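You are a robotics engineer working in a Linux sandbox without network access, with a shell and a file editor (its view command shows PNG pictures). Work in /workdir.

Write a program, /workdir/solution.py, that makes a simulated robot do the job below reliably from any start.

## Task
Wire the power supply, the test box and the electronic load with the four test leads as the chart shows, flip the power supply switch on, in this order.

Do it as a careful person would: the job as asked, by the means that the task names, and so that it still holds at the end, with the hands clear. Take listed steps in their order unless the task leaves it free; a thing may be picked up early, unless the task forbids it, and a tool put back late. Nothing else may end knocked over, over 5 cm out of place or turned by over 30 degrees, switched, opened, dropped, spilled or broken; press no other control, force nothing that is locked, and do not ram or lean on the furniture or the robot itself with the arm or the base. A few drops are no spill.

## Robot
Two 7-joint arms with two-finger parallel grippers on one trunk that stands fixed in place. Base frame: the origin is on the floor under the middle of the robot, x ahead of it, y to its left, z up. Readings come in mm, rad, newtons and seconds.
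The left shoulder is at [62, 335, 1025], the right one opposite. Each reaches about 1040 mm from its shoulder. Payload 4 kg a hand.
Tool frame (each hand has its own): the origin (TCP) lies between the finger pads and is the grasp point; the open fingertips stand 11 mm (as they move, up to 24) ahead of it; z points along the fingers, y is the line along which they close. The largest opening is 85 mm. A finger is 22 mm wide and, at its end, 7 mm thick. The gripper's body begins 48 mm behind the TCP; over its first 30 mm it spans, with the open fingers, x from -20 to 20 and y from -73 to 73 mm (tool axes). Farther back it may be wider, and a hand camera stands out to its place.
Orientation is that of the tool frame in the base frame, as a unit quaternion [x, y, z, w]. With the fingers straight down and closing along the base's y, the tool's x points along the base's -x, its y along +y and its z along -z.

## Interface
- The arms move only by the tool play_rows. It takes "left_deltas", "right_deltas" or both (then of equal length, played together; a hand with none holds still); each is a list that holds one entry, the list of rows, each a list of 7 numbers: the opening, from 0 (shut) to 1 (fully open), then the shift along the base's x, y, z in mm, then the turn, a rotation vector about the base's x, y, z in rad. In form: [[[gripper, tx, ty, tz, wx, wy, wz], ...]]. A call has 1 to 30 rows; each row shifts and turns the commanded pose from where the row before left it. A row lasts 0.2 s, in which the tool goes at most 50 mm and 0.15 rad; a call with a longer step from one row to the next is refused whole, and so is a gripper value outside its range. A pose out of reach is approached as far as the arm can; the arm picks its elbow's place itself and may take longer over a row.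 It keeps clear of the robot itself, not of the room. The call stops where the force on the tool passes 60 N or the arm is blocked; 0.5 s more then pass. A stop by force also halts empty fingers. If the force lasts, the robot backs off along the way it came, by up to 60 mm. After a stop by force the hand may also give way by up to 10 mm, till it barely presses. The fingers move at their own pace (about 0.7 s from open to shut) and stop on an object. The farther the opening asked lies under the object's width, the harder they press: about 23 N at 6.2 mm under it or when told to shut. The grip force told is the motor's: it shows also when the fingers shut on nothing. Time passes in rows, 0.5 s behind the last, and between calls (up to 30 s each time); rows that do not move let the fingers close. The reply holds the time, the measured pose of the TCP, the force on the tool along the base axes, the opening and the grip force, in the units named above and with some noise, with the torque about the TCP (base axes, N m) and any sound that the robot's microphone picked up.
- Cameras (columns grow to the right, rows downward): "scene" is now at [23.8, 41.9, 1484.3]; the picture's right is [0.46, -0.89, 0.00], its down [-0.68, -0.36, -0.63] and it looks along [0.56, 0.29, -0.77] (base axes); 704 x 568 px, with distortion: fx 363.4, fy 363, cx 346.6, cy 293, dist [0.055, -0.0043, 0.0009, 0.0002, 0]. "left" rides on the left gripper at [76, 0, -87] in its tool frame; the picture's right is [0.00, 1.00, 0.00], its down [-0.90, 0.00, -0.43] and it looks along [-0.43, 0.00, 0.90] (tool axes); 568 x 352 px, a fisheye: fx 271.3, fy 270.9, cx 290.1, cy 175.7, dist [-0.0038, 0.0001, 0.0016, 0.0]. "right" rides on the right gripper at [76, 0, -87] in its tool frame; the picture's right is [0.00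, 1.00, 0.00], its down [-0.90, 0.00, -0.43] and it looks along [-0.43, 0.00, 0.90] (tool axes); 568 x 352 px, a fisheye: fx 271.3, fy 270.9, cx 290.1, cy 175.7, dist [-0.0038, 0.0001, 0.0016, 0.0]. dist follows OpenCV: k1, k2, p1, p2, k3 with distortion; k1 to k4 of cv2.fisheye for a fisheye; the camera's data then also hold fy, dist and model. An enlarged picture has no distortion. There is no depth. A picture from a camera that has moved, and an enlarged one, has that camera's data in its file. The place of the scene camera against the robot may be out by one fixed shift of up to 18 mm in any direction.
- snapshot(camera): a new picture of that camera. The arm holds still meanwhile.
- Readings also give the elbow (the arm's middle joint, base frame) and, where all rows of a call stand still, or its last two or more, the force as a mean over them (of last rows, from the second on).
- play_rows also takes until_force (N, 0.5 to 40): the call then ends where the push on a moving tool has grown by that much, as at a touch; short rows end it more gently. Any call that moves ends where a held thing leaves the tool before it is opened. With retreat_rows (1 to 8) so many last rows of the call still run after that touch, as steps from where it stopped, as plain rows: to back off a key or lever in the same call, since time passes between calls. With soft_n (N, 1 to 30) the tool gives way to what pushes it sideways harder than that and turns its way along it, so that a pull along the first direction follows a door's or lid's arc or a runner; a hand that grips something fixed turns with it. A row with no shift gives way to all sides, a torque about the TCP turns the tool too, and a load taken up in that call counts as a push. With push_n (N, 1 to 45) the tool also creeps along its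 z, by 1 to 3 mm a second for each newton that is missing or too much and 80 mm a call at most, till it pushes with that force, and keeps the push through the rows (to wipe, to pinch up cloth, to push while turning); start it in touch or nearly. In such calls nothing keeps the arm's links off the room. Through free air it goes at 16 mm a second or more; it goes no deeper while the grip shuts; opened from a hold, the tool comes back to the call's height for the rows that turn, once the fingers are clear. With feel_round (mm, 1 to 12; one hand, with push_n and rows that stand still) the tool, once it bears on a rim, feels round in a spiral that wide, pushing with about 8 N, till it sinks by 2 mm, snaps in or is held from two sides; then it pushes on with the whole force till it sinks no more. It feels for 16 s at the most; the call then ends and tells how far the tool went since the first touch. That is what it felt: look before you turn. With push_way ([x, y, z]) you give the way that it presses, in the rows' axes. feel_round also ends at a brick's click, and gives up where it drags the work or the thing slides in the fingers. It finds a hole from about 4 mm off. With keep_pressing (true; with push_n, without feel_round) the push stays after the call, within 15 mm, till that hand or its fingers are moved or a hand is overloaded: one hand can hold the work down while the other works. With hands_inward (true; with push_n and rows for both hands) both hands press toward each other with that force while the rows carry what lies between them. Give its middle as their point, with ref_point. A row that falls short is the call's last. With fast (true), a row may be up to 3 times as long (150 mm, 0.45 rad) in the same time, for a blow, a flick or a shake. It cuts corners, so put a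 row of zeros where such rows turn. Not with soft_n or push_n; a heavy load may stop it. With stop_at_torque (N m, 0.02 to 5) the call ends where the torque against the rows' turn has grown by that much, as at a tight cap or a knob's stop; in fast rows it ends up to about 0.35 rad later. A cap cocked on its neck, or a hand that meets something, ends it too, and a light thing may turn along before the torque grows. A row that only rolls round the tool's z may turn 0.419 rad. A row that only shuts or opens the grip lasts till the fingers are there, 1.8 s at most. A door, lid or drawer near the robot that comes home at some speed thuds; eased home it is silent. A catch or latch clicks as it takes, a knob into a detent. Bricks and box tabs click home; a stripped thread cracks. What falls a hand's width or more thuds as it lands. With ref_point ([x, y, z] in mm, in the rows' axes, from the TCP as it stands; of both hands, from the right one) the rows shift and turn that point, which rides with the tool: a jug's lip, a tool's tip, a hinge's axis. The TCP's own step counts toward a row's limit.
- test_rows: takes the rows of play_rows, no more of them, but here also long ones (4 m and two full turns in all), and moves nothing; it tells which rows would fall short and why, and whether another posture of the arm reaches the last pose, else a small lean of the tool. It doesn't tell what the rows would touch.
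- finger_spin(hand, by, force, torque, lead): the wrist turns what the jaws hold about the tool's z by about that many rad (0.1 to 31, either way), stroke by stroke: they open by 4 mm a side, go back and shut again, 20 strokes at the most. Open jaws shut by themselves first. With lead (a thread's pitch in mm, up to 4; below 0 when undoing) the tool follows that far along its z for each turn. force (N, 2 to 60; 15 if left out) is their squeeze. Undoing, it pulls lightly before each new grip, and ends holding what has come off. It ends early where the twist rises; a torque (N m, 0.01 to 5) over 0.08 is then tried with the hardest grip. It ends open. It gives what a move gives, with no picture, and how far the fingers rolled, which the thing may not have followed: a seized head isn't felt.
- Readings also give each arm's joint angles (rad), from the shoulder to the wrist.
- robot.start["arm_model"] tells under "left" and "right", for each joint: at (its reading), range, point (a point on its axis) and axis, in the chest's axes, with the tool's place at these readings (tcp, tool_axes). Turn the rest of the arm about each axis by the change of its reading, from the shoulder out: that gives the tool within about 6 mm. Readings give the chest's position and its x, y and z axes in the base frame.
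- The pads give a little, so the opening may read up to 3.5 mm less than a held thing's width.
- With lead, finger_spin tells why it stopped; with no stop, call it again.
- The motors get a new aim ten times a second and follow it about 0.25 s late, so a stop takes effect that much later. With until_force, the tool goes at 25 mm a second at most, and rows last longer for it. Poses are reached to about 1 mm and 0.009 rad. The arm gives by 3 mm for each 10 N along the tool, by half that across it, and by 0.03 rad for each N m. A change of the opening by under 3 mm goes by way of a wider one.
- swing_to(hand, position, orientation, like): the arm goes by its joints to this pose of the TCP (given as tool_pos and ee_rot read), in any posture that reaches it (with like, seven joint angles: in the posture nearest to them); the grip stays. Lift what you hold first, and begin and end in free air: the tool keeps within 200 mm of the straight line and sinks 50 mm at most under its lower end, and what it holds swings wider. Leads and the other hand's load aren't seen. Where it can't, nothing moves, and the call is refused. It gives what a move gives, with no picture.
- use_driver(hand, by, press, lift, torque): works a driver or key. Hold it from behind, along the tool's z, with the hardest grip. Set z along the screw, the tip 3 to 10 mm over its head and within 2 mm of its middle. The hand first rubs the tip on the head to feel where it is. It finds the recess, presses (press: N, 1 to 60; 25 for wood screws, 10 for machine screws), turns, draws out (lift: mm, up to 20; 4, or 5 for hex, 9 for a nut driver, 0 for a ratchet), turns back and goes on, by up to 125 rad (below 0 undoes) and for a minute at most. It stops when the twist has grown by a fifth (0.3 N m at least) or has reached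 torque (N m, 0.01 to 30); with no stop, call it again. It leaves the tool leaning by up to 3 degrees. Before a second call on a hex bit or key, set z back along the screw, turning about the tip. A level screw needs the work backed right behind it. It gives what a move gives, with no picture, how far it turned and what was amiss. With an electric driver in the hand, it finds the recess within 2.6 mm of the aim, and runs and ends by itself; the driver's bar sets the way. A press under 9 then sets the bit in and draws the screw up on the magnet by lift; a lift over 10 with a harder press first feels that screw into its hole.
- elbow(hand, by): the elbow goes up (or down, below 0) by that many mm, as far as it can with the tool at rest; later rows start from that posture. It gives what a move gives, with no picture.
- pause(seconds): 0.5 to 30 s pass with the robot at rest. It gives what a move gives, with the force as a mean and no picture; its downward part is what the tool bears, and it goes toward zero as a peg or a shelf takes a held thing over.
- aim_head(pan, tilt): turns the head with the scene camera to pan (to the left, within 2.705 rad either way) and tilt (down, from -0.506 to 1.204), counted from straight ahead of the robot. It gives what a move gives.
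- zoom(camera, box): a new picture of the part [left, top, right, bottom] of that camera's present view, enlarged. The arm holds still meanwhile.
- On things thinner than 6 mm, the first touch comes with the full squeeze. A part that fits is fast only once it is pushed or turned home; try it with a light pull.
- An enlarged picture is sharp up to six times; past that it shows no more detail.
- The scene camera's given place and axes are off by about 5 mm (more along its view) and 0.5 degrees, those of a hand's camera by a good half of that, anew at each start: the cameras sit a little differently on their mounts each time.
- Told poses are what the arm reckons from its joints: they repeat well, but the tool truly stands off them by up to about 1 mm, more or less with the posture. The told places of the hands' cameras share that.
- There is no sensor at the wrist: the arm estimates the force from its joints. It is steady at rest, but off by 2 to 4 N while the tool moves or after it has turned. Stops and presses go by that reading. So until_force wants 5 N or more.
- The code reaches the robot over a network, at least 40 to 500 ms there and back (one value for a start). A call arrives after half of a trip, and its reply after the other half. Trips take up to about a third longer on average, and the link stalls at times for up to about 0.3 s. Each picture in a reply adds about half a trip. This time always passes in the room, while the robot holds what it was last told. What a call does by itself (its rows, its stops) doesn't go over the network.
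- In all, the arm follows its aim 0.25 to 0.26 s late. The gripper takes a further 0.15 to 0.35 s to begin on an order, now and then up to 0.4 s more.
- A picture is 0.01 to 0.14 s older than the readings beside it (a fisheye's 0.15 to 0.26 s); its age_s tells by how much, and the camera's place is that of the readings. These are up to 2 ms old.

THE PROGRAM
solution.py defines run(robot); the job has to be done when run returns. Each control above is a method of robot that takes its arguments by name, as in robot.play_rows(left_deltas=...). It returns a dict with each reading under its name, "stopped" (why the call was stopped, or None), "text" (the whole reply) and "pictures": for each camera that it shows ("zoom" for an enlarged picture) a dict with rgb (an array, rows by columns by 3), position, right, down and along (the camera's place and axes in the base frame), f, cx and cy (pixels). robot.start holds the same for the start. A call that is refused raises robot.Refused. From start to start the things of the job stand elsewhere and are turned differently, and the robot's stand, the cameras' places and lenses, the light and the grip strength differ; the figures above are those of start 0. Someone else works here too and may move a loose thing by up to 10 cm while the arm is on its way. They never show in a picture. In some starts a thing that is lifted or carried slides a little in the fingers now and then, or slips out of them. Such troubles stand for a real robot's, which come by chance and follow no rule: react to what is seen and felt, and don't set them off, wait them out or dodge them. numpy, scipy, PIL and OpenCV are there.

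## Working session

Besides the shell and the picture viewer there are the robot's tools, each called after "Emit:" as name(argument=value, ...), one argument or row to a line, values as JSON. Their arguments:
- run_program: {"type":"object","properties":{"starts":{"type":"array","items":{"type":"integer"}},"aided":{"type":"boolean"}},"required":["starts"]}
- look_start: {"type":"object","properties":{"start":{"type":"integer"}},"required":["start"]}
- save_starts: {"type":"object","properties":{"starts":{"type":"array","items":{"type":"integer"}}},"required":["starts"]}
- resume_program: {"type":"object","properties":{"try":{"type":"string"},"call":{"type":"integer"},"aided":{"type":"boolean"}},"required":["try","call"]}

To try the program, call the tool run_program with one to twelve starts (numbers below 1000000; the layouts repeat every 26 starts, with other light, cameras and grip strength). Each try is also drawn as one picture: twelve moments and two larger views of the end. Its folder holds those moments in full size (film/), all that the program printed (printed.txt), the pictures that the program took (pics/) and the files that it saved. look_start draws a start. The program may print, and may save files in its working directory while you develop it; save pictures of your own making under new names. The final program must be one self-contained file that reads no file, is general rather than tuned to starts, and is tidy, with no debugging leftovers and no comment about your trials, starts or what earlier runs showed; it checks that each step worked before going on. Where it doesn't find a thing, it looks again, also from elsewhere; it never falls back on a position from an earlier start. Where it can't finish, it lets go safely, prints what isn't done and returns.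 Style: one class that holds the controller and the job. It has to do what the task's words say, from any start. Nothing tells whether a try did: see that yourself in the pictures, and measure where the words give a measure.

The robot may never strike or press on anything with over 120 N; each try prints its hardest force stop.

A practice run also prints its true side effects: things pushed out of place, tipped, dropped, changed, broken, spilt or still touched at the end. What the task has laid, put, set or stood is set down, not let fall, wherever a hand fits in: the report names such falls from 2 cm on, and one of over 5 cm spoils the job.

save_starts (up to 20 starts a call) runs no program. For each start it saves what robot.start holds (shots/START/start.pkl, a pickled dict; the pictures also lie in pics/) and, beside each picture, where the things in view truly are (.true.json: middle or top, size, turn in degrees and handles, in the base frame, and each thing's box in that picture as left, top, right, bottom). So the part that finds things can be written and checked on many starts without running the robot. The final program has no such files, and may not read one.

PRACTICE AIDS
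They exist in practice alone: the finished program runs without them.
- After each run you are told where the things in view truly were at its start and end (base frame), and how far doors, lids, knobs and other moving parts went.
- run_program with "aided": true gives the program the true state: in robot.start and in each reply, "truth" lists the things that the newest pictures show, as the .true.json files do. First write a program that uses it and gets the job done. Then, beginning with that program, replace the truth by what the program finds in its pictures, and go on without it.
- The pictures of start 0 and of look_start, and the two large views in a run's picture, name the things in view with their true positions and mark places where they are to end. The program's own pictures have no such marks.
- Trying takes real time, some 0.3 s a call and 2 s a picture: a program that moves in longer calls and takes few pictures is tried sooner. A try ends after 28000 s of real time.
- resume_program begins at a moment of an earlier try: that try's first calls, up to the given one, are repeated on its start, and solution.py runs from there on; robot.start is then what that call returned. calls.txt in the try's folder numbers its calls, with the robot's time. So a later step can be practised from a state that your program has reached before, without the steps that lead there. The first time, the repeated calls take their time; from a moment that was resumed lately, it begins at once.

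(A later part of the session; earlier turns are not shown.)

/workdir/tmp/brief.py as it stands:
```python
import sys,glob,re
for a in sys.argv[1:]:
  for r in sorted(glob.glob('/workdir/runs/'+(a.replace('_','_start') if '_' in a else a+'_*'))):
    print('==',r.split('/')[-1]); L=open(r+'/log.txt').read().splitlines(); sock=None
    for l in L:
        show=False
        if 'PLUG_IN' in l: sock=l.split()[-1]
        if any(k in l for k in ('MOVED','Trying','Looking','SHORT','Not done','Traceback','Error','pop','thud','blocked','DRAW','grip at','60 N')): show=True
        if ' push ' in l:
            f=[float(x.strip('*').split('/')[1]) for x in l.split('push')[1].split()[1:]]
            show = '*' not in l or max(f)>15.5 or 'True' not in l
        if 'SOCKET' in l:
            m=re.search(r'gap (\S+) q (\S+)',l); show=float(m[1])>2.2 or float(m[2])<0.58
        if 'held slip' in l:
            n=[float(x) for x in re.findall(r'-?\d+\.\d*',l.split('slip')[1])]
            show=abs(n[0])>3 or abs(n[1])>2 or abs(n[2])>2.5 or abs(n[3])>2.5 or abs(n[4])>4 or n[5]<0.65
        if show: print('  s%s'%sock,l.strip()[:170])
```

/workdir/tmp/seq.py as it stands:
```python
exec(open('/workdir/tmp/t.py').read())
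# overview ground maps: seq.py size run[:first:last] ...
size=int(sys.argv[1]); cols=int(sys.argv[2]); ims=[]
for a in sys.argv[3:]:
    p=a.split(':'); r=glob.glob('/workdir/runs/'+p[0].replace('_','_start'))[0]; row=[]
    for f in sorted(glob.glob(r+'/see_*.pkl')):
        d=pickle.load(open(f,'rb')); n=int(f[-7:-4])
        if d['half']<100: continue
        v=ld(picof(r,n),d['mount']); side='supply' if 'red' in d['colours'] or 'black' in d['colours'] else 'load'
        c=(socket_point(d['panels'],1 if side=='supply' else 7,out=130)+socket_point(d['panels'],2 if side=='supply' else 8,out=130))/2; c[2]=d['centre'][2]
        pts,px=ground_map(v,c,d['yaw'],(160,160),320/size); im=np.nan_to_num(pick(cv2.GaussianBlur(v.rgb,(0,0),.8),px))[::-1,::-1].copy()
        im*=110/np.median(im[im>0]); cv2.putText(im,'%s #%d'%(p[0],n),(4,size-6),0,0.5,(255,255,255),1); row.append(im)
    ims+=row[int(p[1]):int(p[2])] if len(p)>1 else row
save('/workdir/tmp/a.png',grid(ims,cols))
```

Emit:
run_program(
  starts=[130,115,124,107,109,112,113,118,119,120,121,122],
  aided=true,
)

```text
start 130: the program ran to its end; ended at 205 s after 150 calls; force stops 0; side effects: none; picture: runs/020_start130/film.png
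truly, at the start (base frame, mm): black test lead middle [412.0, 473.0, 743.0]; black plug middle [423.0, 579.0, 746.0], turned -23.0 degrees; black plug middle [482.0, 560.0, 746.0], turned -23.0 degrees; red test lead middle [452.0, 348.0, 744.0]; red plug middle [496.0, 449.0, 746.0], turned -35.0 degrees; red plug middle [542.0, 407.0, 746.0], turned -42.0 degrees; blue test lead middle [475.0, 292.0, 744.0]; blue plug middle [557.0, 359.0, 747.0], turned -68.0 degrees; blue plug middle [586.0, 302.0, 746.0], turned -69.0 degrees; yellow test lead middle [686.0, 175.0, 743.0]; yellow plug middle [710.0, 284.0, 746.0], turned -28.0 degrees; yellow plug middle [762.0, 249.0, 746.0], turned -28.0 degrees; power supply switch middle [473.0, 649.0, 782.0], turned to -12.0 degrees (shut -12.0, open 12.0); power supply middle [559.0, 664.0, 792.0], turned -46.0 degrees; new tip middle [269.0, 629.0, 783.0], turned -45.0 degrees; burnt tip middle [325.0, 686.0, 783.0], turned -45.0 degrees
truly, at the end (base frame, mm): black test lead middle [482.0, 474.0, 764.0]; black plug middle [518.0, 589.0, 782.0], turned -46.0 degrees; black plug middle [596.0, 492.0, 782.0], turned -45.0 degrees; red test lead middle [473.0, 489.0, 763.0]; red plug middle [490.0, 618.0, 782.0], turned -46.0 degrees; red plug middle [572.0, 515.0, 782.0], turned -45.0 degrees; blue test lead middle [476.0, 379.0, 744.0]; blue plug middle [560.0, 388.0, 747.0], turned -121.0 degrees; blue plug middle [583.0, 304.0, 747.0], turned -109.0 degrees; yellow test lead middle [686.0, 175.0, 743.0]; yellow plug middle [710.0, 284.0, 746.0], turned -28.0 degrees; yellow plug middle [762.0, 249.0, 746.0], turned -28.0 degrees; power supply switch middle [473.0, 649.0, 782.0], turned to -12.0 degrees (shut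 -12.0, open 12.0); new tip middle [269.0, 629.0, 783.0], turned -45.0 degrees; burnt tip middle [325.0, 686.0, 783.0], turned -45.0 degrees; sleeve nut middle [170.0, 665.0, 747.0], turned -45.0 degrees
truly, parts that move: power supply switch turns from -12 (shut) to 12 (open) degrees: -12 at the start, -12 to -12 on the way, -12 at the end
Not done: the left hand cannot get to [796. 346. 897.]. The supply is not switched on. Sockets without their plug: box B+, box B-, load -, load +.
end [#150 t204 l] [0, 1, 2, 3] real 448

start 115: the program ran to its end; ended at 533 s after 310 calls; force stops 0; side effects: none; picture: runs/020_start115/film.png
truly, at the start (base frame, mm): black test lead middle [463.0, 214.0, 743.0]; black plug middle [565.0, 243.0, 746.0], turned -91.0 degrees; black plug middle [570.0, 181.0, 746.0], turned -91.0 degrees; red test lead middle [459.0, 49.0, 743.0]; red plug middle [571.0, 54.0, 746.0], turned -103.0 degrees; red plug middle [549.0, -4.0, 746.0], turned -103.0 degrees; blue test lead middle [366.0, -65.0, 742.0]; blue plug middle [468.0, -33.0, 746.0], turned -90.0 degrees; blue plug middle [472.0, -95.0, 746.0], turned -90.0 degrees; yellow test lead middle [432.0, -301.0, 743.0]; yellow plug middle [503.0, -214.0, 746.0], turned -55.0 degrees; yellow plug middle [533.0, -268.0, 746.0], turned -55.0 degrees; power supply switch middle [628.0, 221.0, 782.0], turned to -12.0 degrees (shut -12.0, open 12.0); new tip middle [485.0, 355.0, 783.0], turned -90.0 degrees; burnt tip middle [565.0, 355.0, 783.0], turned -90.0 degrees; tip stand middle [525.0, 355.0, 751.0], turned 0.0 degrees
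truly, at the end (base frame, mm): black test lead middle [519.0, 88.0, 762.0]; black plug middle [619.0, 146.0, 782.0], turned -90.0 degrees; black plug middle [619.0, 26.0, 782.0], turned -90.0 degrees; red test lead middle [519.0, 120.0, 764.0]; red plug middle [618.0, 186.0, 782.0], turned -90.0 degrees; red plug middle [619.0, 60.0, 782.0], turned -90.0 degrees; blue test lead middle [554.0, -191.0, 770.0]; blue plug middle [619.0, -110.0, 782.0], turned -90.0 degrees; blue plug middle [632.0, -202.0, 782.0], turned -89.0 degrees; yellow test lead middle [560.0, -190.0, 773.0]; yellow plug middle [619.0, -76.0, 782.0], turned -89.0 degrees; yellow plug middle [633.0, -242.0, 782.0], turned -88.0 degrees; power supply switch middle [628.0, 220.0, 782.0], turned to 12.0 degrees (shut -12.0, open 12.0); new tip middle [485.0, 355.0, 783.0], turned -90.0 degrees; sleeve nut middle [440.0, 450.0, 747.0], turned -90.0 degrees; tip sleeve middle [440.0, 520.0, 760.0], turned -90.0 degrees
truly, parts that move: power supply switch turns from -12 (shut) to 12 (open) degrees: -12 at the start, -12 to 12 on the way, 12 at the end
end [#310 t533 l] [0, 1, 2, 3, 6, 7, 8, 9] real 908

start 124: the program ran to its end; ended at 608 s after 341 calls; force stops 0; side effects: none; picture: runs/020_start124/film.png
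truly, at the start (base frame, mm): black test lead middle [514.0, 214.0, 744.0]; black plug middle [619.0, 241.0, 746.0], turned -92.0 degrees; black plug middle [618.0, 180.0, 746.0], turned -90.0 degrees; red test lead middle [526.0, 145.0, 744.0]; red plug middle [638.0, 128.0, 746.0], turned -112.0 degrees; red plug middle [605.0, 75.0, 746.0], turned -115.0 degrees; blue test lead middle [469.0, -115.0, 743.0]; blue plug middle [558.0, -56.0, 746.0], turned -74.0 degrees; blue plug middle [579.0, -115.0, 746.0], turned -74.0 degrees; yellow test lead middle [440.0, -261.0, 743.0]; yellow plug middle [525.0, -187.0, 746.0], turned -65.0 degrees; yellow plug middle [545.0, -246.0, 746.0], turned -65.0 degrees; power supply switch middle [690.0, 227.0, 782.0], turned to -12.0 degrees (shut -12.0, open 12.0); new tip middle [535.0, 355.0, 783.0], turned -90.0 degrees; burnt tip middle [615.0, 355.0, 783.0], turned -90.0 degrees; tip stand middle [575.0, 355.0, 751.0], turned 0.0 degrees
truly, at the end (base frame, mm): black test lead middle [588.0, 112.0, 771.0]; black plug middle [688.0, 152.0, 782.0], turned -85.0 degrees; black plug middle [669.0, 26.0, 782.0], turned -90.0 degrees; red test lead middle [594.0, 118.0, 769.0]; red plug middle [685.0, 191.0, 782.0], turned 95.0 degrees; red plug middle [668.0, 60.0, 782.0], turned -90.0 degrees; blue test lead middle [568.0, -149.0, 762.0]; blue plug middle [669.0, -110.0, 782.0], turned -90.0 degrees; blue plug middle [669.0, -196.0, 782.0], turned -90.0 degrees; yellow test lead middle [573.0, -157.0, 764.0]; yellow plug middle [669.0, -76.0, 782.0], turned -90.0 degrees; yellow plug middle [669.0, -236.0, 782.0], turned -90.0 degrees; power supply switch middle [690.0, 226.0, 782.0], turned to 12.0 degrees (shut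 -12.0, open 12.0); new tip middle [535.0, 355.0, 783.0], turned -90.0 degrees; sleeve nut middle [490.0, 450.0, 747.0], turned -90.0 degrees; tip sleeve middle [490.0, 520.0, 760.0], turned -90.0 degrees
truly, parts that move: power supply switch turns from -12 (shut) to 12 (open) degrees: -12 at the start, -12 to 12 on the way, 12 at the end
Looking again: the red plug does not lie free where it was seen.
end [#341 t608 l] [0, 1, 2, 3, 6, 7, 8, 9] real 1093

start 107: the program ran to its end; ended at 483 s after 286 calls; force stops 0; side effects: none; picture: runs/020_start107/film.png
truly, at the start (base frame, mm): black test lead middle [443.0, 320.0, 743.0]; black plug middle [549.0, 307.0, 746.0], turned -114.0 degrees; black plug middle [529.0, 248.0, 746.0], turned -114.0 degrees; red test lead middle [473.0, 199.0, 743.0]; red plug middle [586.0, 201.0, 746.0], turned -104.0 degrees; red plug middle [563.0, 143.0, 746.0], turned -104.0 degrees; blue test lead middle [447.0, 25.0, 743.0]; blue plug middle [552.0, 40.0, 746.0], turned -99.0 degrees; blue plug middle [546.0, -22.0, 746.0], turned -99.0 degrees; yellow test lead middle [440.0, -124.0, 743.0]; yellow plug middle [549.0, -99.0, 746.0], turned -93.0 degrees; yellow plug middle [540.0, -160.0, 746.0], turned -93.0 degrees; power supply switch middle [640.0, 317.0, 782.0], turned to -12.0 degrees (shut -12.0, open 12.0); new tip middle [485.0, 455.0, 783.0], turned -90.0 degrees; burnt tip middle [565.0, 455.0, 783.0], turned -90.0 degrees; tip stand middle [525.0, 455.0, 751.0], turned 0.0 degrees
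truly, at the end (base frame, mm): black test lead middle [529.0, 199.0, 766.0]; black plug middle [637.0, 242.0, 782.0], turned -86.0 degrees; black plug middle [619.0, 126.0, 782.0], turned -90.0 degrees; red test lead middle [528.0, 212.0, 763.0]; red plug middle [634.0, 282.0, 782.0], turned -85.0 degrees; red plug middle [619.0, 160.0, 782.0], turned -90.0 degrees; blue test lead middle [521.0, -56.0, 761.0]; blue plug middle [619.0, -10.0, 782.0], turned -90.0 degrees; blue plug middle [625.0, -105.0, 782.0], turned -89.0 degrees; yellow test lead middle [526.0, -65.0, 767.0]; yellow plug middle [619.0, 24.0, 782.0], turned -90.0 degrees; yellow plug middle [625.0, -145.0, 782.0], turned -90.0 degrees; power supply switch middle [640.0, 316.0, 782.0], turned to 12.0 degrees (shut -12.0, open 12.0); new tip middle [485.0, 455.0, 783.0], turned -90.0 degrees; screw terminal middle [490.0, -475.0, 757.0], turned 90.0 degrees; burnt tip middle [565.0, 455.0, 783.0], turned -90.0 degrees
truly, parts that move: power supply switch turns from -12 (shut) to 12 (open) degrees: -12 at the start, -12 to 12 on the way, 12 at the end
end [#286 t482 l] [0, 1, 2, 3, 6, 7, 8, 9] real 800

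start 109: the program ran to its end; ended at 400 s after 293 calls; force stops 0; side effects: none; picture: runs/020_start109/film.png
truly, at the start (base frame, mm): black test lead middle [499.0, 170.0, 743.0]; black plug middle [605.0, 170.0, 746.0], turned -107.0 degrees; black plug middle [593.0, 109.0, 746.0], turned -107.0 degrees; red test lead middle [477.0, 14.0, 743.0]; red plug middle [586.0, 44.0, 746.0], turned -90.0 degrees; red plug middle [578.0, -18.0, 746.0], turned -90.0 degrees; blue test lead middle [461.0, -119.0, 743.0]; blue plug middle [553.0, -64.0, 746.0], turned -76.0 degrees; blue plug middle [571.0, -123.0, 746.0], turned -76.0 degrees; yellow test lead middle [497.0, -260.0, 743.0]; yellow plug middle [600.0, -216.0, 746.0], turned -83.0 degrees; yellow plug middle [601.0, -279.0, 746.0], turned -83.0 degrees; power supply switch middle [694.0, 229.0, 782.0], turned to -12.0 degrees (shut -12.0, open 12.0); new tip middle [535.0, 355.0, 783.0], turned -90.0 degrees; burnt tip middle [615.0, 355.0, 783.0], turned -90.0 degrees; tip stand middle [575.0, 355.0, 751.0], turned 0.0 degrees
truly, at the end (base frame, mm): black test lead middle [579.0, 107.0, 763.0]; black plug middle [683.0, 155.0, 782.0], turned -91.0 degrees; black plug middle [669.0, 26.0, 782.0], turned -90.0 degrees; red test lead middle [578.0, 123.0, 764.0]; red plug middle [684.0, 195.0, 782.0], turned -91.0 degrees; red plug middle [669.0, 60.0, 782.0], turned -90.0 degrees; blue test lead middle [577.0, -155.0, 762.0]; blue plug middle [669.0, -110.0, 782.0], turned -90.0 degrees; blue plug middle [686.0, -198.0, 782.0], turned -92.0 degrees; yellow test lead middle [581.0, -161.0, 764.0]; yellow plug middle [669.0, -76.0, 782.0], turned -90.0 degrees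; yellow plug middle [685.0, -238.0, 782.0], turned -91.0 degrees; power supply switch middle [694.0, 228.0, 782.0], turned to 12.0 degrees (shut -12.0, open 12.0); new tip middle [535.0, 355.0, 783.0], turned -90.0 degrees; sleeve nut middle [490.0, 450.0, 747.0], turned -90.0 degrees; tip sleeve middle [490.0, 520.0, 760.0], turned -90.0 degrees
truly, parts that move: power supply switch turns from -12 (shut) to 12 (open) degrees: -12 at the start, -12 to 12 on the way, 12 at the end
end [#293 t400 l] [0, 1, 2, 3, 6, 7, 8, 9] real 758

start 112: the program ran to its end; ended at 418 s after 286 calls; force stops 0; side effects: none; picture: runs/020_start112/film.png
truly, at the start (base frame, mm): black test lead middle [541.0, 105.0, 743.0]; black plug middle [624.0, 171.0, 746.0], turned -69.0 degrees; black plug middle [652.0, 115.0, 746.0], turned -69.0 degrees; red test lead middle [503.0, -4.0, 743.0]; red plug middle [590.0, 67.0, 746.0], turned -66.0 degrees; red plug middle [607.0, 7.0, 746.0], turned -66.0 degrees; blue test lead middle [462.0, -89.0, 743.0]; blue plug middle [565.0, -60.0, 746.0], turned -91.0 degrees; blue plug middle [567.0, -122.0, 746.0], turned -91.0 degrees; yellow test lead middle [505.0, -304.0, 743.0]; yellow plug middle [569.0, -212.0, 746.0], turned -51.0 degrees; yellow plug middle [603.0, -264.0, 746.0], turned -51.0 degrees; power supply switch middle [711.0, 225.0, 782.0], turned to -12.0 degrees (shut -12.0, open 12.0); new tip middle [535.0, 355.0, 783.0], turned -90.0 degrees; burnt tip middle [615.0, 355.0, 783.0], turned -90.0 degrees; tip stand middle [575.0, 355.0, 751.0], turned 0.0 degrees
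truly, at the end (base frame, mm): black test lead middle [588.0, 107.0, 762.0]; black plug middle [697.0, 151.0, 782.0], turned -94.0 degrees; black plug middle [669.0, 26.0, 782.0], turned -90.0 degrees; red test lead middle [587.0, 126.0, 762.0]; red plug middle [700.0, 191.0, 782.0], turned -94.0 degrees; red plug middle [669.0, 60.0, 782.0], turned -90.0 degrees; blue test lead middle [577.0, -151.0, 762.0]; blue plug middle [669.0, -110.0, 782.0], turned -90.0 degrees; blue plug middle [687.0, -190.0, 782.0], turned -93.0 degrees; yellow test lead middle [579.0, -157.0, 765.0]; yellow plug middle [669.0, -76.0, 782.0], turned -90.0 degrees; yellow plug middle [684.0, -230.0, 782.0], turned -94.0 degrees; power supply switch middle [711.0, 224.0, 782.0], turned to 12.0 degrees (shut -12.0, open 12.0); new tip middle [535.0, 355.0, 783.0], turned -90.0 degrees; sleeve nut middle [490.0, 450.0, 747.0], turned -90.0 degrees; tip sleeve middle [490.0, 520.0, 760.0], turned -90.0 degrees
truly, parts that move: power supply switch turns from -12 (shut) to 12 (open) degrees: -12 at the start, -12 to 12 on the way, 12 at the end
end [#286 t418 l] [0, 1, 2, 3, 6, 7, 8, 9] real 762

start 113: the program ran to its end; ended at 575 s after 394 calls; force stops 0; side effects: none; picture: runs/020_start113/film.png
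truly, at the start (base frame, mm): black test lead middle [493.0, 147.0, 744.0]; black plug middle [591.0, 192.0, 746.0], turned -81.0 degrees; black plug middle [602.0, 132.0, 747.0], turned -83.0 degrees; red test lead middle [502.0, 84.0, 744.0]; red plug middle [609.0, 45.0, 746.0], turned -124.0 degrees; red plug middle [565.0, 1.0, 746.0], turned -126.0 degrees; blue test lead middle [478.0, -86.0, 743.0]; blue plug middle [577.0, -46.0, 746.0], turned -85.0 degrees; blue plug middle [586.0, -108.0, 746.0], turned -85.0 degrees; yellow test lead middle [406.0, -198.0, 742.0]; yellow plug middle [507.0, -151.0, 746.0], turned -81.0 degrees; yellow plug middle [511.0, -213.0, 746.0], turned -81.0 degrees; power supply switch middle [676.0, 217.0, 782.0], turned to -12.0 degrees (shut -12.0, open 12.0); new tip middle [535.0, 355.0, 783.0], turned -90.0 degrees; burnt tip middle [615.0, 355.0, 783.0], turned -90.0 degrees; tip stand middle [575.0, 355.0, 751.0], turned 0.0 degrees
truly, at the end (base frame, mm): black test lead middle [565.0, 142.0, 763.0]; black plug middle [667.0, 143.0, 782.0], turned -89.0 degrees; black plug middle [653.0, 132.0, 747.0], turned 72.0 degrees; red test lead middle [563.0, 115.0, 775.0]; red plug middle [668.0, 183.0, 782.0], turned -88.0 degrees; red plug middle [661.0, 56.0, 782.0], turned -88.0 degrees; blue test lead middle [478.0, -86.0, 743.0]; blue plug middle [577.0, -46.0, 746.0], turned -85.0 degrees; blue plug middle [586.0, -108.0, 746.0], turned -85.0 degrees; yellow test lead middle [406.0, -198.0, 742.0]; yellow plug middle [507.0, -151.0, 746.0], turned -81.0 degrees; yellow plug middle [511.0, -213.0, 746.0], turned -81.0 degrees; power supply switch middle [676.0, 217.0, 782.0], turned to -12.0 degrees (shut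 -12.0, open 12.0); sleeve nut middle [490.0, 450.0, 747.0], turned -90.0 degrees; tip sleeve middle [490.0, 520.0, 760.0], turned -90.0 degrees; new tip middle [535.0, 355.0, 783.0], turned -90.0 degrees
truly, parts that move: power supply switch turns from -12 (shut) to 12 (open) degrees: -12 at the start, -12 to -12 on the way, -12 at the end
Trying again: the black plug cannot be picked up.
Trying again: the black plug cannot be picked up.
Trying again: the cable of the black plug cannot be reached.
Trying again: the cable of the black plug cannot be reached.
Trying again: the cable of the black plug cannot be reached.
Trying again: the cable of the black plug cannot be reached.
Not done: the cable of the black plug cannot be reached. The supply is not switched on. Sockets without their plug: box IN-, box B+, box B-, load -, load +.
end [#394 t575 l] [0, 1, 2] real 1143

start 118: the program ran to its end; ended at 506 s after 286 calls; force stops 0; side effects: none; picture: runs/020_start118/film.png
truly, at the start (base frame, mm): black test lead middle [519.0, 147.0, 743.0]; black plug middle [614.0, 195.0, 746.0], turned -80.0 degrees; black plug middle [630.0, 135.0, 746.0], turned -80.0 degrees; red test lead middle [493.0, 64.0, 743.0]; red plug middle [602.0, 94.0, 746.0], turned -90.0 degrees; red plug middle [593.0, 32.0, 746.0], turned -90.0 degrees; blue test lead middle [462.0, -87.0, 743.0]; blue plug middle [564.0, -53.0, 746.0], turned -89.0 degrees; blue plug middle [569.0, -115.0, 746.0], turned -89.0 degrees; yellow test lead middle [455.0, -246.0, 743.0]; yellow plug middle [557.0, -199.0, 746.0], turned -81.0 degrees; yellow plug middle [561.0, -261.0, 746.0], turned -81.0 degrees; power supply switch middle [692.0, 217.0, 782.0],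 turned to -12.0 degrees (shut -12.0, open 12.0); new tip middle [535.0, 355.0, 783.0], turned -90.0 degrees; burnt tip middle [615.0, 355.0, 783.0], turned -90.0 degrees; tip stand middle [575.0, 355.0, 751.0], turned 0.0 degrees
truly, at the end (base frame, mm): black test lead middle [579.0, 99.0, 765.0]; black plug middle [687.0, 142.0, 782.0], turned -87.0 degrees; black plug middle [669.0, 26.0, 782.0], turned -90.0 degrees; red test lead middle [577.0, 112.0, 763.0]; red plug middle [683.0, 182.0, 782.0], turned -87.0 degrees; red plug middle [669.0, 60.0, 782.0], turned -90.0 degrees; blue test lead middle [568.0, -148.0, 762.0]; blue plug middle [669.0, -110.0, 782.0], turned -90.0 degrees; blue plug middle [669.0, -196.0, 782.0], turned -90.0 degrees; yellow test lead middle [572.0, -159.0, 766.0]; yellow plug middle [669.0, -76.0, 782.0], turned -90.0 degrees; yellow plug middle [669.0, -236.0, 782.0], turned -90.0 degrees; power supply switch middle [692.0, 216.0, 782.0], turned to 12.0 degrees (shut -12.0, open 12.0); new tip middle [535.0, 355.0, 783.0], turned -90.0 degrees; sleeve nut middle [490.0, 450.0, 747.0], turned -90.0 degrees; tip sleeve middle [490.0, 520.0, 760.0], turned -90.0 degrees
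truly, parts that move: power supply switch turns from -12 (shut) to 12 (open) degrees: -12 at the start, -12 to 12 on the way, 12 at the end
end [#286 t506 l] [0, 1, 2, 3, 6, 7, 8, 9] real 813

start 119: the program ran to its end; ended at 469 s after 292 calls; force stops 0; side effects: none; picture: runs/020_start119/film.png
truly, at the start (base frame, mm): black test lead middle [471.0, 156.0, 743.0]; black plug middle [576.0, 170.0, 746.0], turned -100.0 degrees; black plug middle [571.0, 108.0, 746.0], turned -100.0 degrees; red test lead middle [451.0, 58.0, 743.0]; red plug middle [563.0, 44.0, 746.0], turned -113.0 degrees; red plug middle [531.0, -10.0, 746.0], turned -113.0 degrees; blue test lead middle [402.0, -157.0, 743.0]; blue plug middle [486.0, -91.0, 746.0], turned -69.0 degrees; blue plug middle [512.0, -147.0, 746.0], turned -69.0 degrees; yellow test lead middle [463.0, -253.0, 743.0]; yellow plug middle [562.0, -200.0, 746.0], turned -77.0 degrees; yellow plug middle [569.0, -261.0, 746.0], turned -77.0 degrees; power supply switch middle [628.0, 171.0, 782.0], turned to -12.0 degrees (shut -12.0, open 12.0); new tip middle [485.0, 305.0, 783.0], turned -90.0 degrees; burnt tip middle [565.0, 305.0, 783.0], turned -90.0 degrees; tip stand middle [525.0, 305.0, 751.0], turned 0.0 degrees
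truly, at the end (base frame, mm): black test lead middle [522.0, 37.0, 763.0]; black plug middle [619.0, 96.0, 782.0], turned -90.0 degrees; black plug middle [623.0, -27.0, 782.0], turned -89.0 degrees; red test lead middle [523.0, 66.0, 763.0]; red plug middle [619.0, 136.0, 782.0], turned -90.0 degrees; red plug middle [624.0, 7.0, 782.0], turned -88.0 degrees; blue test lead middle [522.0, -202.0, 763.0]; blue plug middle [628.0, -163.0, 782.0], turned -89.0 degrees; blue plug middle [619.0, -246.0, 782.0], turned -90.0 degrees; yellow test lead middle [526.0, -209.0, 764.0]; yellow plug middle [627.0, -129.0, 782.0], turned -88.0 degrees; yellow plug middle [619.0, -286.0, 782.0], turned -90.0 degrees; power supply switch middle [628.0, 170.0, 782.0], turned to 12.0 degrees (shut -12.0, open 12.0); tip sleeve middle [440.0, 470.0, 760.0], turned -90.0 degrees; sleeve nut middle [440.0, 400.0, 747.0], turned -90.0 degrees; new tip middle [485.0, 305.0, 783.0], turned -90.0 degrees
truly, parts that move: power supply switch turns from -12 (shut) to 12 (open) degrees: -12 at the start, -12 to 12 on the way, 12 at the end
end [#292 t469 l] [0, 1, 2, 3, 6, 7, 8, 9] real 856

start 120: the program ran to its end; ended at 382 s after 283 calls; force stops 0; side effects: none; picture: runs/020_start120/film.png
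truly, at the start (base frame, mm): black test lead middle [463.0, 211.0, 743.0]; black plug middle [568.0, 220.0, 746.0], turned -102.0 degrees; black plug middle [561.0, 158.0, 746.0], turned -102.0 degrees; red test lead middle [442.0, 102.0, 743.0]; red plug middle [554.0, 102.0, 746.0], turned -106.0 degrees; red plug middle [530.0, 44.0, 746.0], turned -106.0 degrees; blue test lead middle [450.0, -73.0, 743.0]; blue plug middle [547.0, -30.0, 746.0], turned -83.0 degrees; blue plug middle [559.0, -91.0, 746.0], turned -83.0 degrees; yellow test lead middle [432.0, -220.0, 743.0]; yellow plug middle [529.0, -164.0, 746.0], turned -76.0 degrees; yellow plug middle [539.0, -225.0, 746.0], turned -76.0 degrees; power supply switch middle [628.0, 270.0, 782.0], turned to -12.0 degrees (shut -12.0, open 12.0); new tip middle [485.0, 405.0, 783.0], turned -90.0 degrees; burnt tip middle [565.0, 405.0, 783.0], turned -90.0 degrees; tip stand middle [525.0, 405.0, 751.0], turned 0.0 degrees
truly, at the end (base frame, mm): black test lead middle [521.0, 148.0, 763.0]; black plug middle [619.0, 196.0, 782.0], turned -90.0 degrees; black plug middle [619.0, 76.0, 782.0], turned -90.0 degrees; red test lead middle [520.0, 163.0, 765.0]; red plug middle [618.0, 236.0, 782.0], turned -90.0 degrees; red plug middle [619.0, 110.0, 782.0], turned -90.0 degrees; blue test lead middle [526.0, -109.0, 762.0]; blue plug middle [619.0, -60.0, 782.0], turned -90.0 degrees; blue plug middle [634.0, -155.0, 782.0], turned -89.0 degrees; yellow test lead middle [531.0, -117.0, 766.0]; yellow plug middle [619.0, -26.0, 782.0], turned -90.0 degrees; yellow plug middle [634.0, -195.0, 782.0], turned -89.0 degrees; power supply switch middle [628.0, 270.0, 782.0], turned to 12.0 degrees (shut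 -12.0, open 12.0); new tip middle [485.0, 405.0, 783.0], turned -90.0 degrees; sleeve nut middle [440.0, 500.0, 747.0], turned -90.0 degrees; screw terminal middle [490.0, -525.0, 757.0], turned 90.0 degrees
truly, parts that move: power supply switch turns from -12 (shut) to 12 (open) degrees: -12 at the start, -12 to 12 on the way, 12 at the end
end [#283 t382 l] [0, 1, 2, 3, 6, 7, 8, 9] real 708

start 121: the program ran to its end; ended at 438 s after 297 calls; force stops 0; side effects: none; picture: runs/020_start121/film.png
truly, at the start (base frame, mm): black test lead middle [498.0, 281.0, 743.0]; black plug middle [600.0, 252.0, 746.0], turned -123.0 degrees; black plug middle [572.0, 197.0, 746.0], turned -123.0 degrees; red test lead middle [469.0, 60.0, 743.0]; red plug middle [549.0, 132.0, 746.0], turned -56.0 degrees; red plug middle [577.0, 76.0, 746.0], turned -56.0 degrees; blue test lead middle [414.0, -17.0, 742.0]; blue plug middle [514.0, 21.0, 746.0], turned -86.0 degrees; blue plug middle [522.0, -41.0, 746.0], turned -86.0 degrees; yellow test lead middle [499.0, -144.0, 743.0]; yellow plug middle [608.0, -169.0, 746.0], turned -119.0 degrees; yellow plug middle [573.0, -220.0, 746.0], turned -119.0 degrees; power supply switch middle [678.0, 271.0, 782.0], turned to -12.0 degrees (shut -12.0, open 12.0); new tip middle [535.0, 405.0, 783.0], turned -90.0 degrees; burnt tip middle [615.0, 405.0, 783.0], turned -90.0 degrees; tip stand middle [575.0, 405.0, 751.0], turned 0.0 degrees
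truly, at the end (base frame, mm): black test lead middle [583.0, 140.0, 763.0]; black plug middle [669.0, 196.0, 782.0], turned -90.0 degrees; black plug middle [693.0, 72.0, 782.0], turned -90.0 degrees; red test lead middle [583.0, 157.0, 766.0]; red plug middle [669.0, 236.0, 782.0], turned -90.0 degrees; red plug middle [693.0, 106.0, 782.0], turned -89.0 degrees; blue test lead middle [581.0, -97.0, 764.0]; blue plug middle [694.0, -64.0, 782.0], turned -89.0 degrees; blue plug middle [669.0, -146.0, 782.0], turned -90.0 degrees; yellow test lead middle [586.0, -103.0, 761.0]; yellow plug middle [694.0, -30.0, 782.0], turned -90.0 degrees; yellow plug middle [669.0, -186.0, 782.0], turned -90.0 degrees; power supply switch middle [678.0, 270.0, 782.0], turned to 12.0 degrees (shut -12.0, open 12.0); new tip middle [535.0, 405.0, 783.0], turned -90.0 degrees; sleeve nut middle [490.0, 500.0, 747.0], turned -90.0 degrees; tip sleeve middle [490.0, 570.0, 760.0], turned -90.0 degrees
truly, parts that move: power supply switch turns from -12 (shut) to 12 (open) degrees: -12 at the start, -12 to 12 on the way, 12 at the end
end [#297 t438 l] [0, 1, 2, 3, 6, 7, 8, 9] real 805

start 122: the program ran to its end; ended at 430 s after 287 calls; force stops 0; side effects: none; picture: runs/020_start122/film.png
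truly, at the start (base frame, mm): black test lead middle [460.0, 187.0, 743.0]; black plug middle [550.0, 244.0, 746.0], turned -75.0 degrees; black plug middle [572.0, 186.0, 746.0], turned -75.0 degrees; red test lead middle [458.0, 95.0, 743.0]; red plug middle [568.0, 119.0, 746.0], turned -93.0 degrees; red plug middle [557.0, 57.0, 746.0], turned -93.0 degrees; blue test lead middle [442.0, 18.0, 743.0]; blue plug middle [548.0, 11.0, 746.0], turned -111.0 degrees; blue plug middle [530.0, -48.0, 746.0], turned -111.0 degrees; yellow test lead middle [391.0, -130.0, 743.0]; yellow plug middle [501.0, -149.0, 746.0], turned -116.0 degrees; yellow plug middle [469.0, -203.0, 746.0], turned -116.0 degrees; power supply switch middle [627.0, 273.0, 782.0], turned to -12.0 degrees (shut -12.0, open 12.0); new tip middle [485.0, 405.0, 783.0], turned -90.0 degrees; burnt tip middle [565.0, 405.0, 783.0], turned -90.0 degrees; tip stand middle [525.0, 405.0, 751.0], turned 0.0 degrees
truly, at the end (base frame, mm): black test lead middle [524.0, 149.0, 763.0]; black plug middle [626.0, 198.0, 782.0], turned -84.0 degrees; black plug middle [619.0, 76.0, 782.0], turned -90.0 degrees; red test lead middle [522.0, 162.0, 764.0]; red plug middle [622.0, 238.0, 782.0], turned -83.0 degrees; red plug middle [619.0, 110.0, 782.0], turned -90.0 degrees; blue test lead middle [518.0, -105.0, 762.0]; blue plug middle [619.0, -60.0, 782.0], turned -91.0 degrees; blue plug middle [619.0, -146.0, 782.0], turned -90.0 degrees; yellow test lead middle [523.0, -106.0, 763.0]; yellow plug middle [619.0, -26.0, 782.0], turned -90.0 degrees; yellow plug middle [619.0, -186.0, 782.0], turned -90.0 degrees; power supply switch middle [627.0, 272.0, 782.0], turned to 11.9 degrees (shut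 -12.0, open 12.0); new tip middle [485.0, 405.0, 783.0], turned -90.0 degrees; sleeve nut middle [440.0, 500.0, 747.0], turned -90.0 degrees; burnt tip middle [565.0, 405.0, 783.0], turned -90.0 degrees
truly, parts that move: power supply switch turns from -12 (shut) to 12 (open) degrees: -12 at the start, -12 to 12 on the way, 11.9 at the end
end [#287 t430 l] [0, 1, 2, 3, 6, 7, 8, 9] real 836
```

```bash
cd /workdir && python3 tmp/brief.py 020 | cut -c1-330
```

```text
== 020_start107
== 020_start109
== 020_start112
== 020_start113
  s2 [#109 t155 l] DRAW black [648.9 111.7]
  s2 grip at 51 yaw -35 shift [-32.7 -14.5   0. ] turn 6
  s2 [#122 t176 l] DRAW black [657.9 109.4]
  s2 grip at 51 yaw -32 shift [-48.7 -13.8   0. ] turn 15
  s2 [#130 t188 l] DRAW black [658.4 109.8]
  s2 grip at 63 yaw -32 shift [-57.4 -29.4   0. ] turn 26
  s2 [#143 t208 l] DRAW black [661.5 115.4]
  s2 grip at 63 yaw -29 shift [-48.7 -13.8   0. ] turn 0
  s2 [#156 t229 l] DRAW black [661.5 117.3]
  s2 grip at 63 yaw -24 shift [-73.8 -36.6   0. ] turn 19
  s2 [#169 t249 l] DRAW black [664.5 122.1]
  s2 grip at 59 yaw -21 shift [-57.1 -21.4   0. ] turn 15
  s2 [#182 t269 l] DRAW black [665.4 123.3]
  s2 grip at 55 yaw -18 shift [-49.1 -21.8   0. ] turn 0
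  s2 Trying again: the black plug cannot be picked up.
  s2 [#202 t297 l] SOCKET 3 gap 3.8 q 0.39 true [ -0.1 -34.   -0.5] 90
  s2 [#204 t299 l] DRAW black [665.9 124.7]
  s2 grip at 59 yaw -19 shift [-48.7 -13.8   0. ] turn 2
  s2 [#217 t319 l] DRAW black [665.7 123.7]
  s2 grip at 59 yaw -17 shift [-48.7 -13.8   0. ] turn -0
  s2 [#230 t339 l] DRAW black [665.  124.6]
  s2 grip at 51 yaw -18 shift [-57.1 -21.4   0. ] turn 12
  s2 [#243 t360 l] DRAW black [664.3 127.1]
  s2 grip at 55 yaw -20 shift [-48.7 -13.8   0. ] turn 3
  s2 [#256 t380 l] DRAW black [663.1 126. ]
  s2 grip at 55 yaw -17 shift [-73.8 -36.6   0. ] turn 12
  s2 [#269 t400 l] DRAW black [663.1 126.9]
  s2 grip at 51 yaw -16 shift [-49.8 -37.7   0. ] turn 10
  s2 [#282 t421 l] DRAW black [663.2 125.9]
  s2 grip at 51 yaw -16 shift [-49.1 -21.8   0. ] turn 10
  s2 Trying again: the black plug cannot be picked up.
  s2 [#302 t449 l] SOCKET 3 gap 3.6 q 0.40 true [ -0.3 -33.9  -0.5] 90
  s2 [#304 t451 l] DRAW black [663.4 127.5]
  s2 grip at 51 yaw -16 shift [-48.7 -13.8   0. ] turn -2
  s2 [#317 t471 l] DRAW black [662.8 127.2]
  s2 grip at 51 yaw -16 shift [-48.7 -13.8   0. ] turn -1
  s2 [#330 t491 l] DRAW black [662.2 127.4]
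  s2 grip at 51 yaw -16 shift [-57.1 -21.4   0. ] turn 10
  s2 [#343 t512 l] DRAW black [623.3 144.4]
  s2 Trying again: the cable of the black plug cannot be reached.
  s2 [#353 t524 l] SOCKET 3 gap 3.8 q 0.40 true [  0.8 -34.   -0.5] 90
  s2 [#355 t526 l] DRAW black [623.7 144.7]
  s2 Trying again: the cable of the black plug cannot be reached.
  s2 [#365 t537 l] SOCKET 3 gap 3.8 q 0.38 true [ -0.7 -34.1  -0.5] 90
  s2 [#367 t540 l] DRAW black [624.6 143.9]
  s2 Trying again: the cable of the black plug cannot be reached.
  s2 [#377 t551 l] SOCKET 3 gap 3.2 q 0.39 true [ -1.1 -33.9  -0.5] 90
  s2 [#379 t553 l] DRAW black [624.  144.1]
  s2 Trying again: the cable of the black plug cannot be reached.
  s2 [#389 t565 l] SOCKET 3 gap 3.4 q 0.40 true [ -0.5 -33.7  -0.5] 90
  s2 [#391 t567 l] DRAW black [623.6 144.5]
  s2 Not done: the cable of the black plug cannot be reached. The supply is not switched on. Sockets without their plug: box IN-, box B+, box B-, load -, load +.
== 020_start115
  s9 [#206 t350 r] DRAW yellow [ 509.1 -205.3]
  s9 grip at 52 yaw 45 shift [-16.1 -15.9   0. ] turn -39
  s6 [#246 t416 r] DRAW blue [503.5 -70. ]
  s6 grip at 96 yaw -77 shift [-15.8  40.1   0. ] turn -21
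== 020_start118
== 020_start119
== 020_start120
== 020_start121
  s0 [#70 t108 l] push True 5.0/6 0.9/8* -0.7/8* -0.8/11* -0.8/16* -0.9/6*
  s2 [#102 t152 l] DRAW black [612.8 187.8]
  s2 grip at 51 yaw 18 shift [-15.8  16.2   0. ] turn -46
== 020_start122
  s3 [#36 t62 l] held slip [-0.4  2.2 -0.9] yaw,pitch [0.4 0.3] q 0.72 err [-0.6  1.2 -0.2] tilt 90
  s3 [#44 t74 l] push True 4.2/5 2.8/8 -0.7/8* -2.1/9* -2.1/12* -2.2/16* -2.2/5*
  s1 [#71 t113 l] push True 4.3/6 2.6/10 -0.4/8* -1.4/10* -1.4/13* -1.5/16* -1.6/6*
== 020_start124
  s1 [#102 t180 l] DRAW red [632.9  94.1]
  s1 grip at 51 yaw 40 shift [-23.9  24.1   0. ] turn -23
  s1 Looking again: the red plug does not lie free where it was seen.
  s1 [#122 t218 l] DRAW red [633.  100.7]
  s1 grip at 51 yaw 45 shift [-39.7  48.2   0. ] turn -63
  s1 [#135 t248 l] DRAW red [634.5 104.9]
  s1 grip at 51 yaw 45 shift [-23.8  40.1   0. ] turn -51
  s7 [#277 t500 r] DRAW blue [ 591.  -116.3]
  s7 grip at 89 yaw -19 shift [ -0.1 -24.    0. ] turn -10
== 020_start130
  s0 #138 SHORT left hand out of reach, approached as far as the arm can: row 4 (row 4: joint 7 at its end (1 is at the shoulder); short by 12.0 mm and 0.017 rad) [ 0.5  1.4  
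  s0 #140 SHORT left hand out of reach, approached as far as the arm can: row 1 (row 1: joint 7 at its end (1 is at the shoulder); short by 12.0 mm and 0.105 rad) [ 0.5  1.4  
  s0 #142 SHORT left hand out of reach, approached as far as the arm can: row 3 (row 3: joint 7 at its end (1 is at the shoulder); short by 6.0 mm and 0.052 rad) [ 0.7  1.5  2
  s0 #146 SHORT left hand out of reach, approached as far as the arm can: row 4 (row 4: joint 7 at its end (1 is at the shoulder); short by 19.0 mm and 0.07 rad) [ 0.6  1.4  1
  s0 #147 SHORT left hand out of reach, approached as far as the arm can: row 1 (row 1: joint 7 at its end (1 is at the shoulder); short by 24.0 mm and 0.087 rad) [ 0.6  1.4  
  s0 Not done: the left hand cannot get to [796. 346. 897.]. The supply is not switched on. Sockets without their plug: box B+, box B-, load -, load +.
```

```bash
cd /workdir && python3 tmp/seq.py 320 5 020_113:0:15
```

```text
(no output)
```

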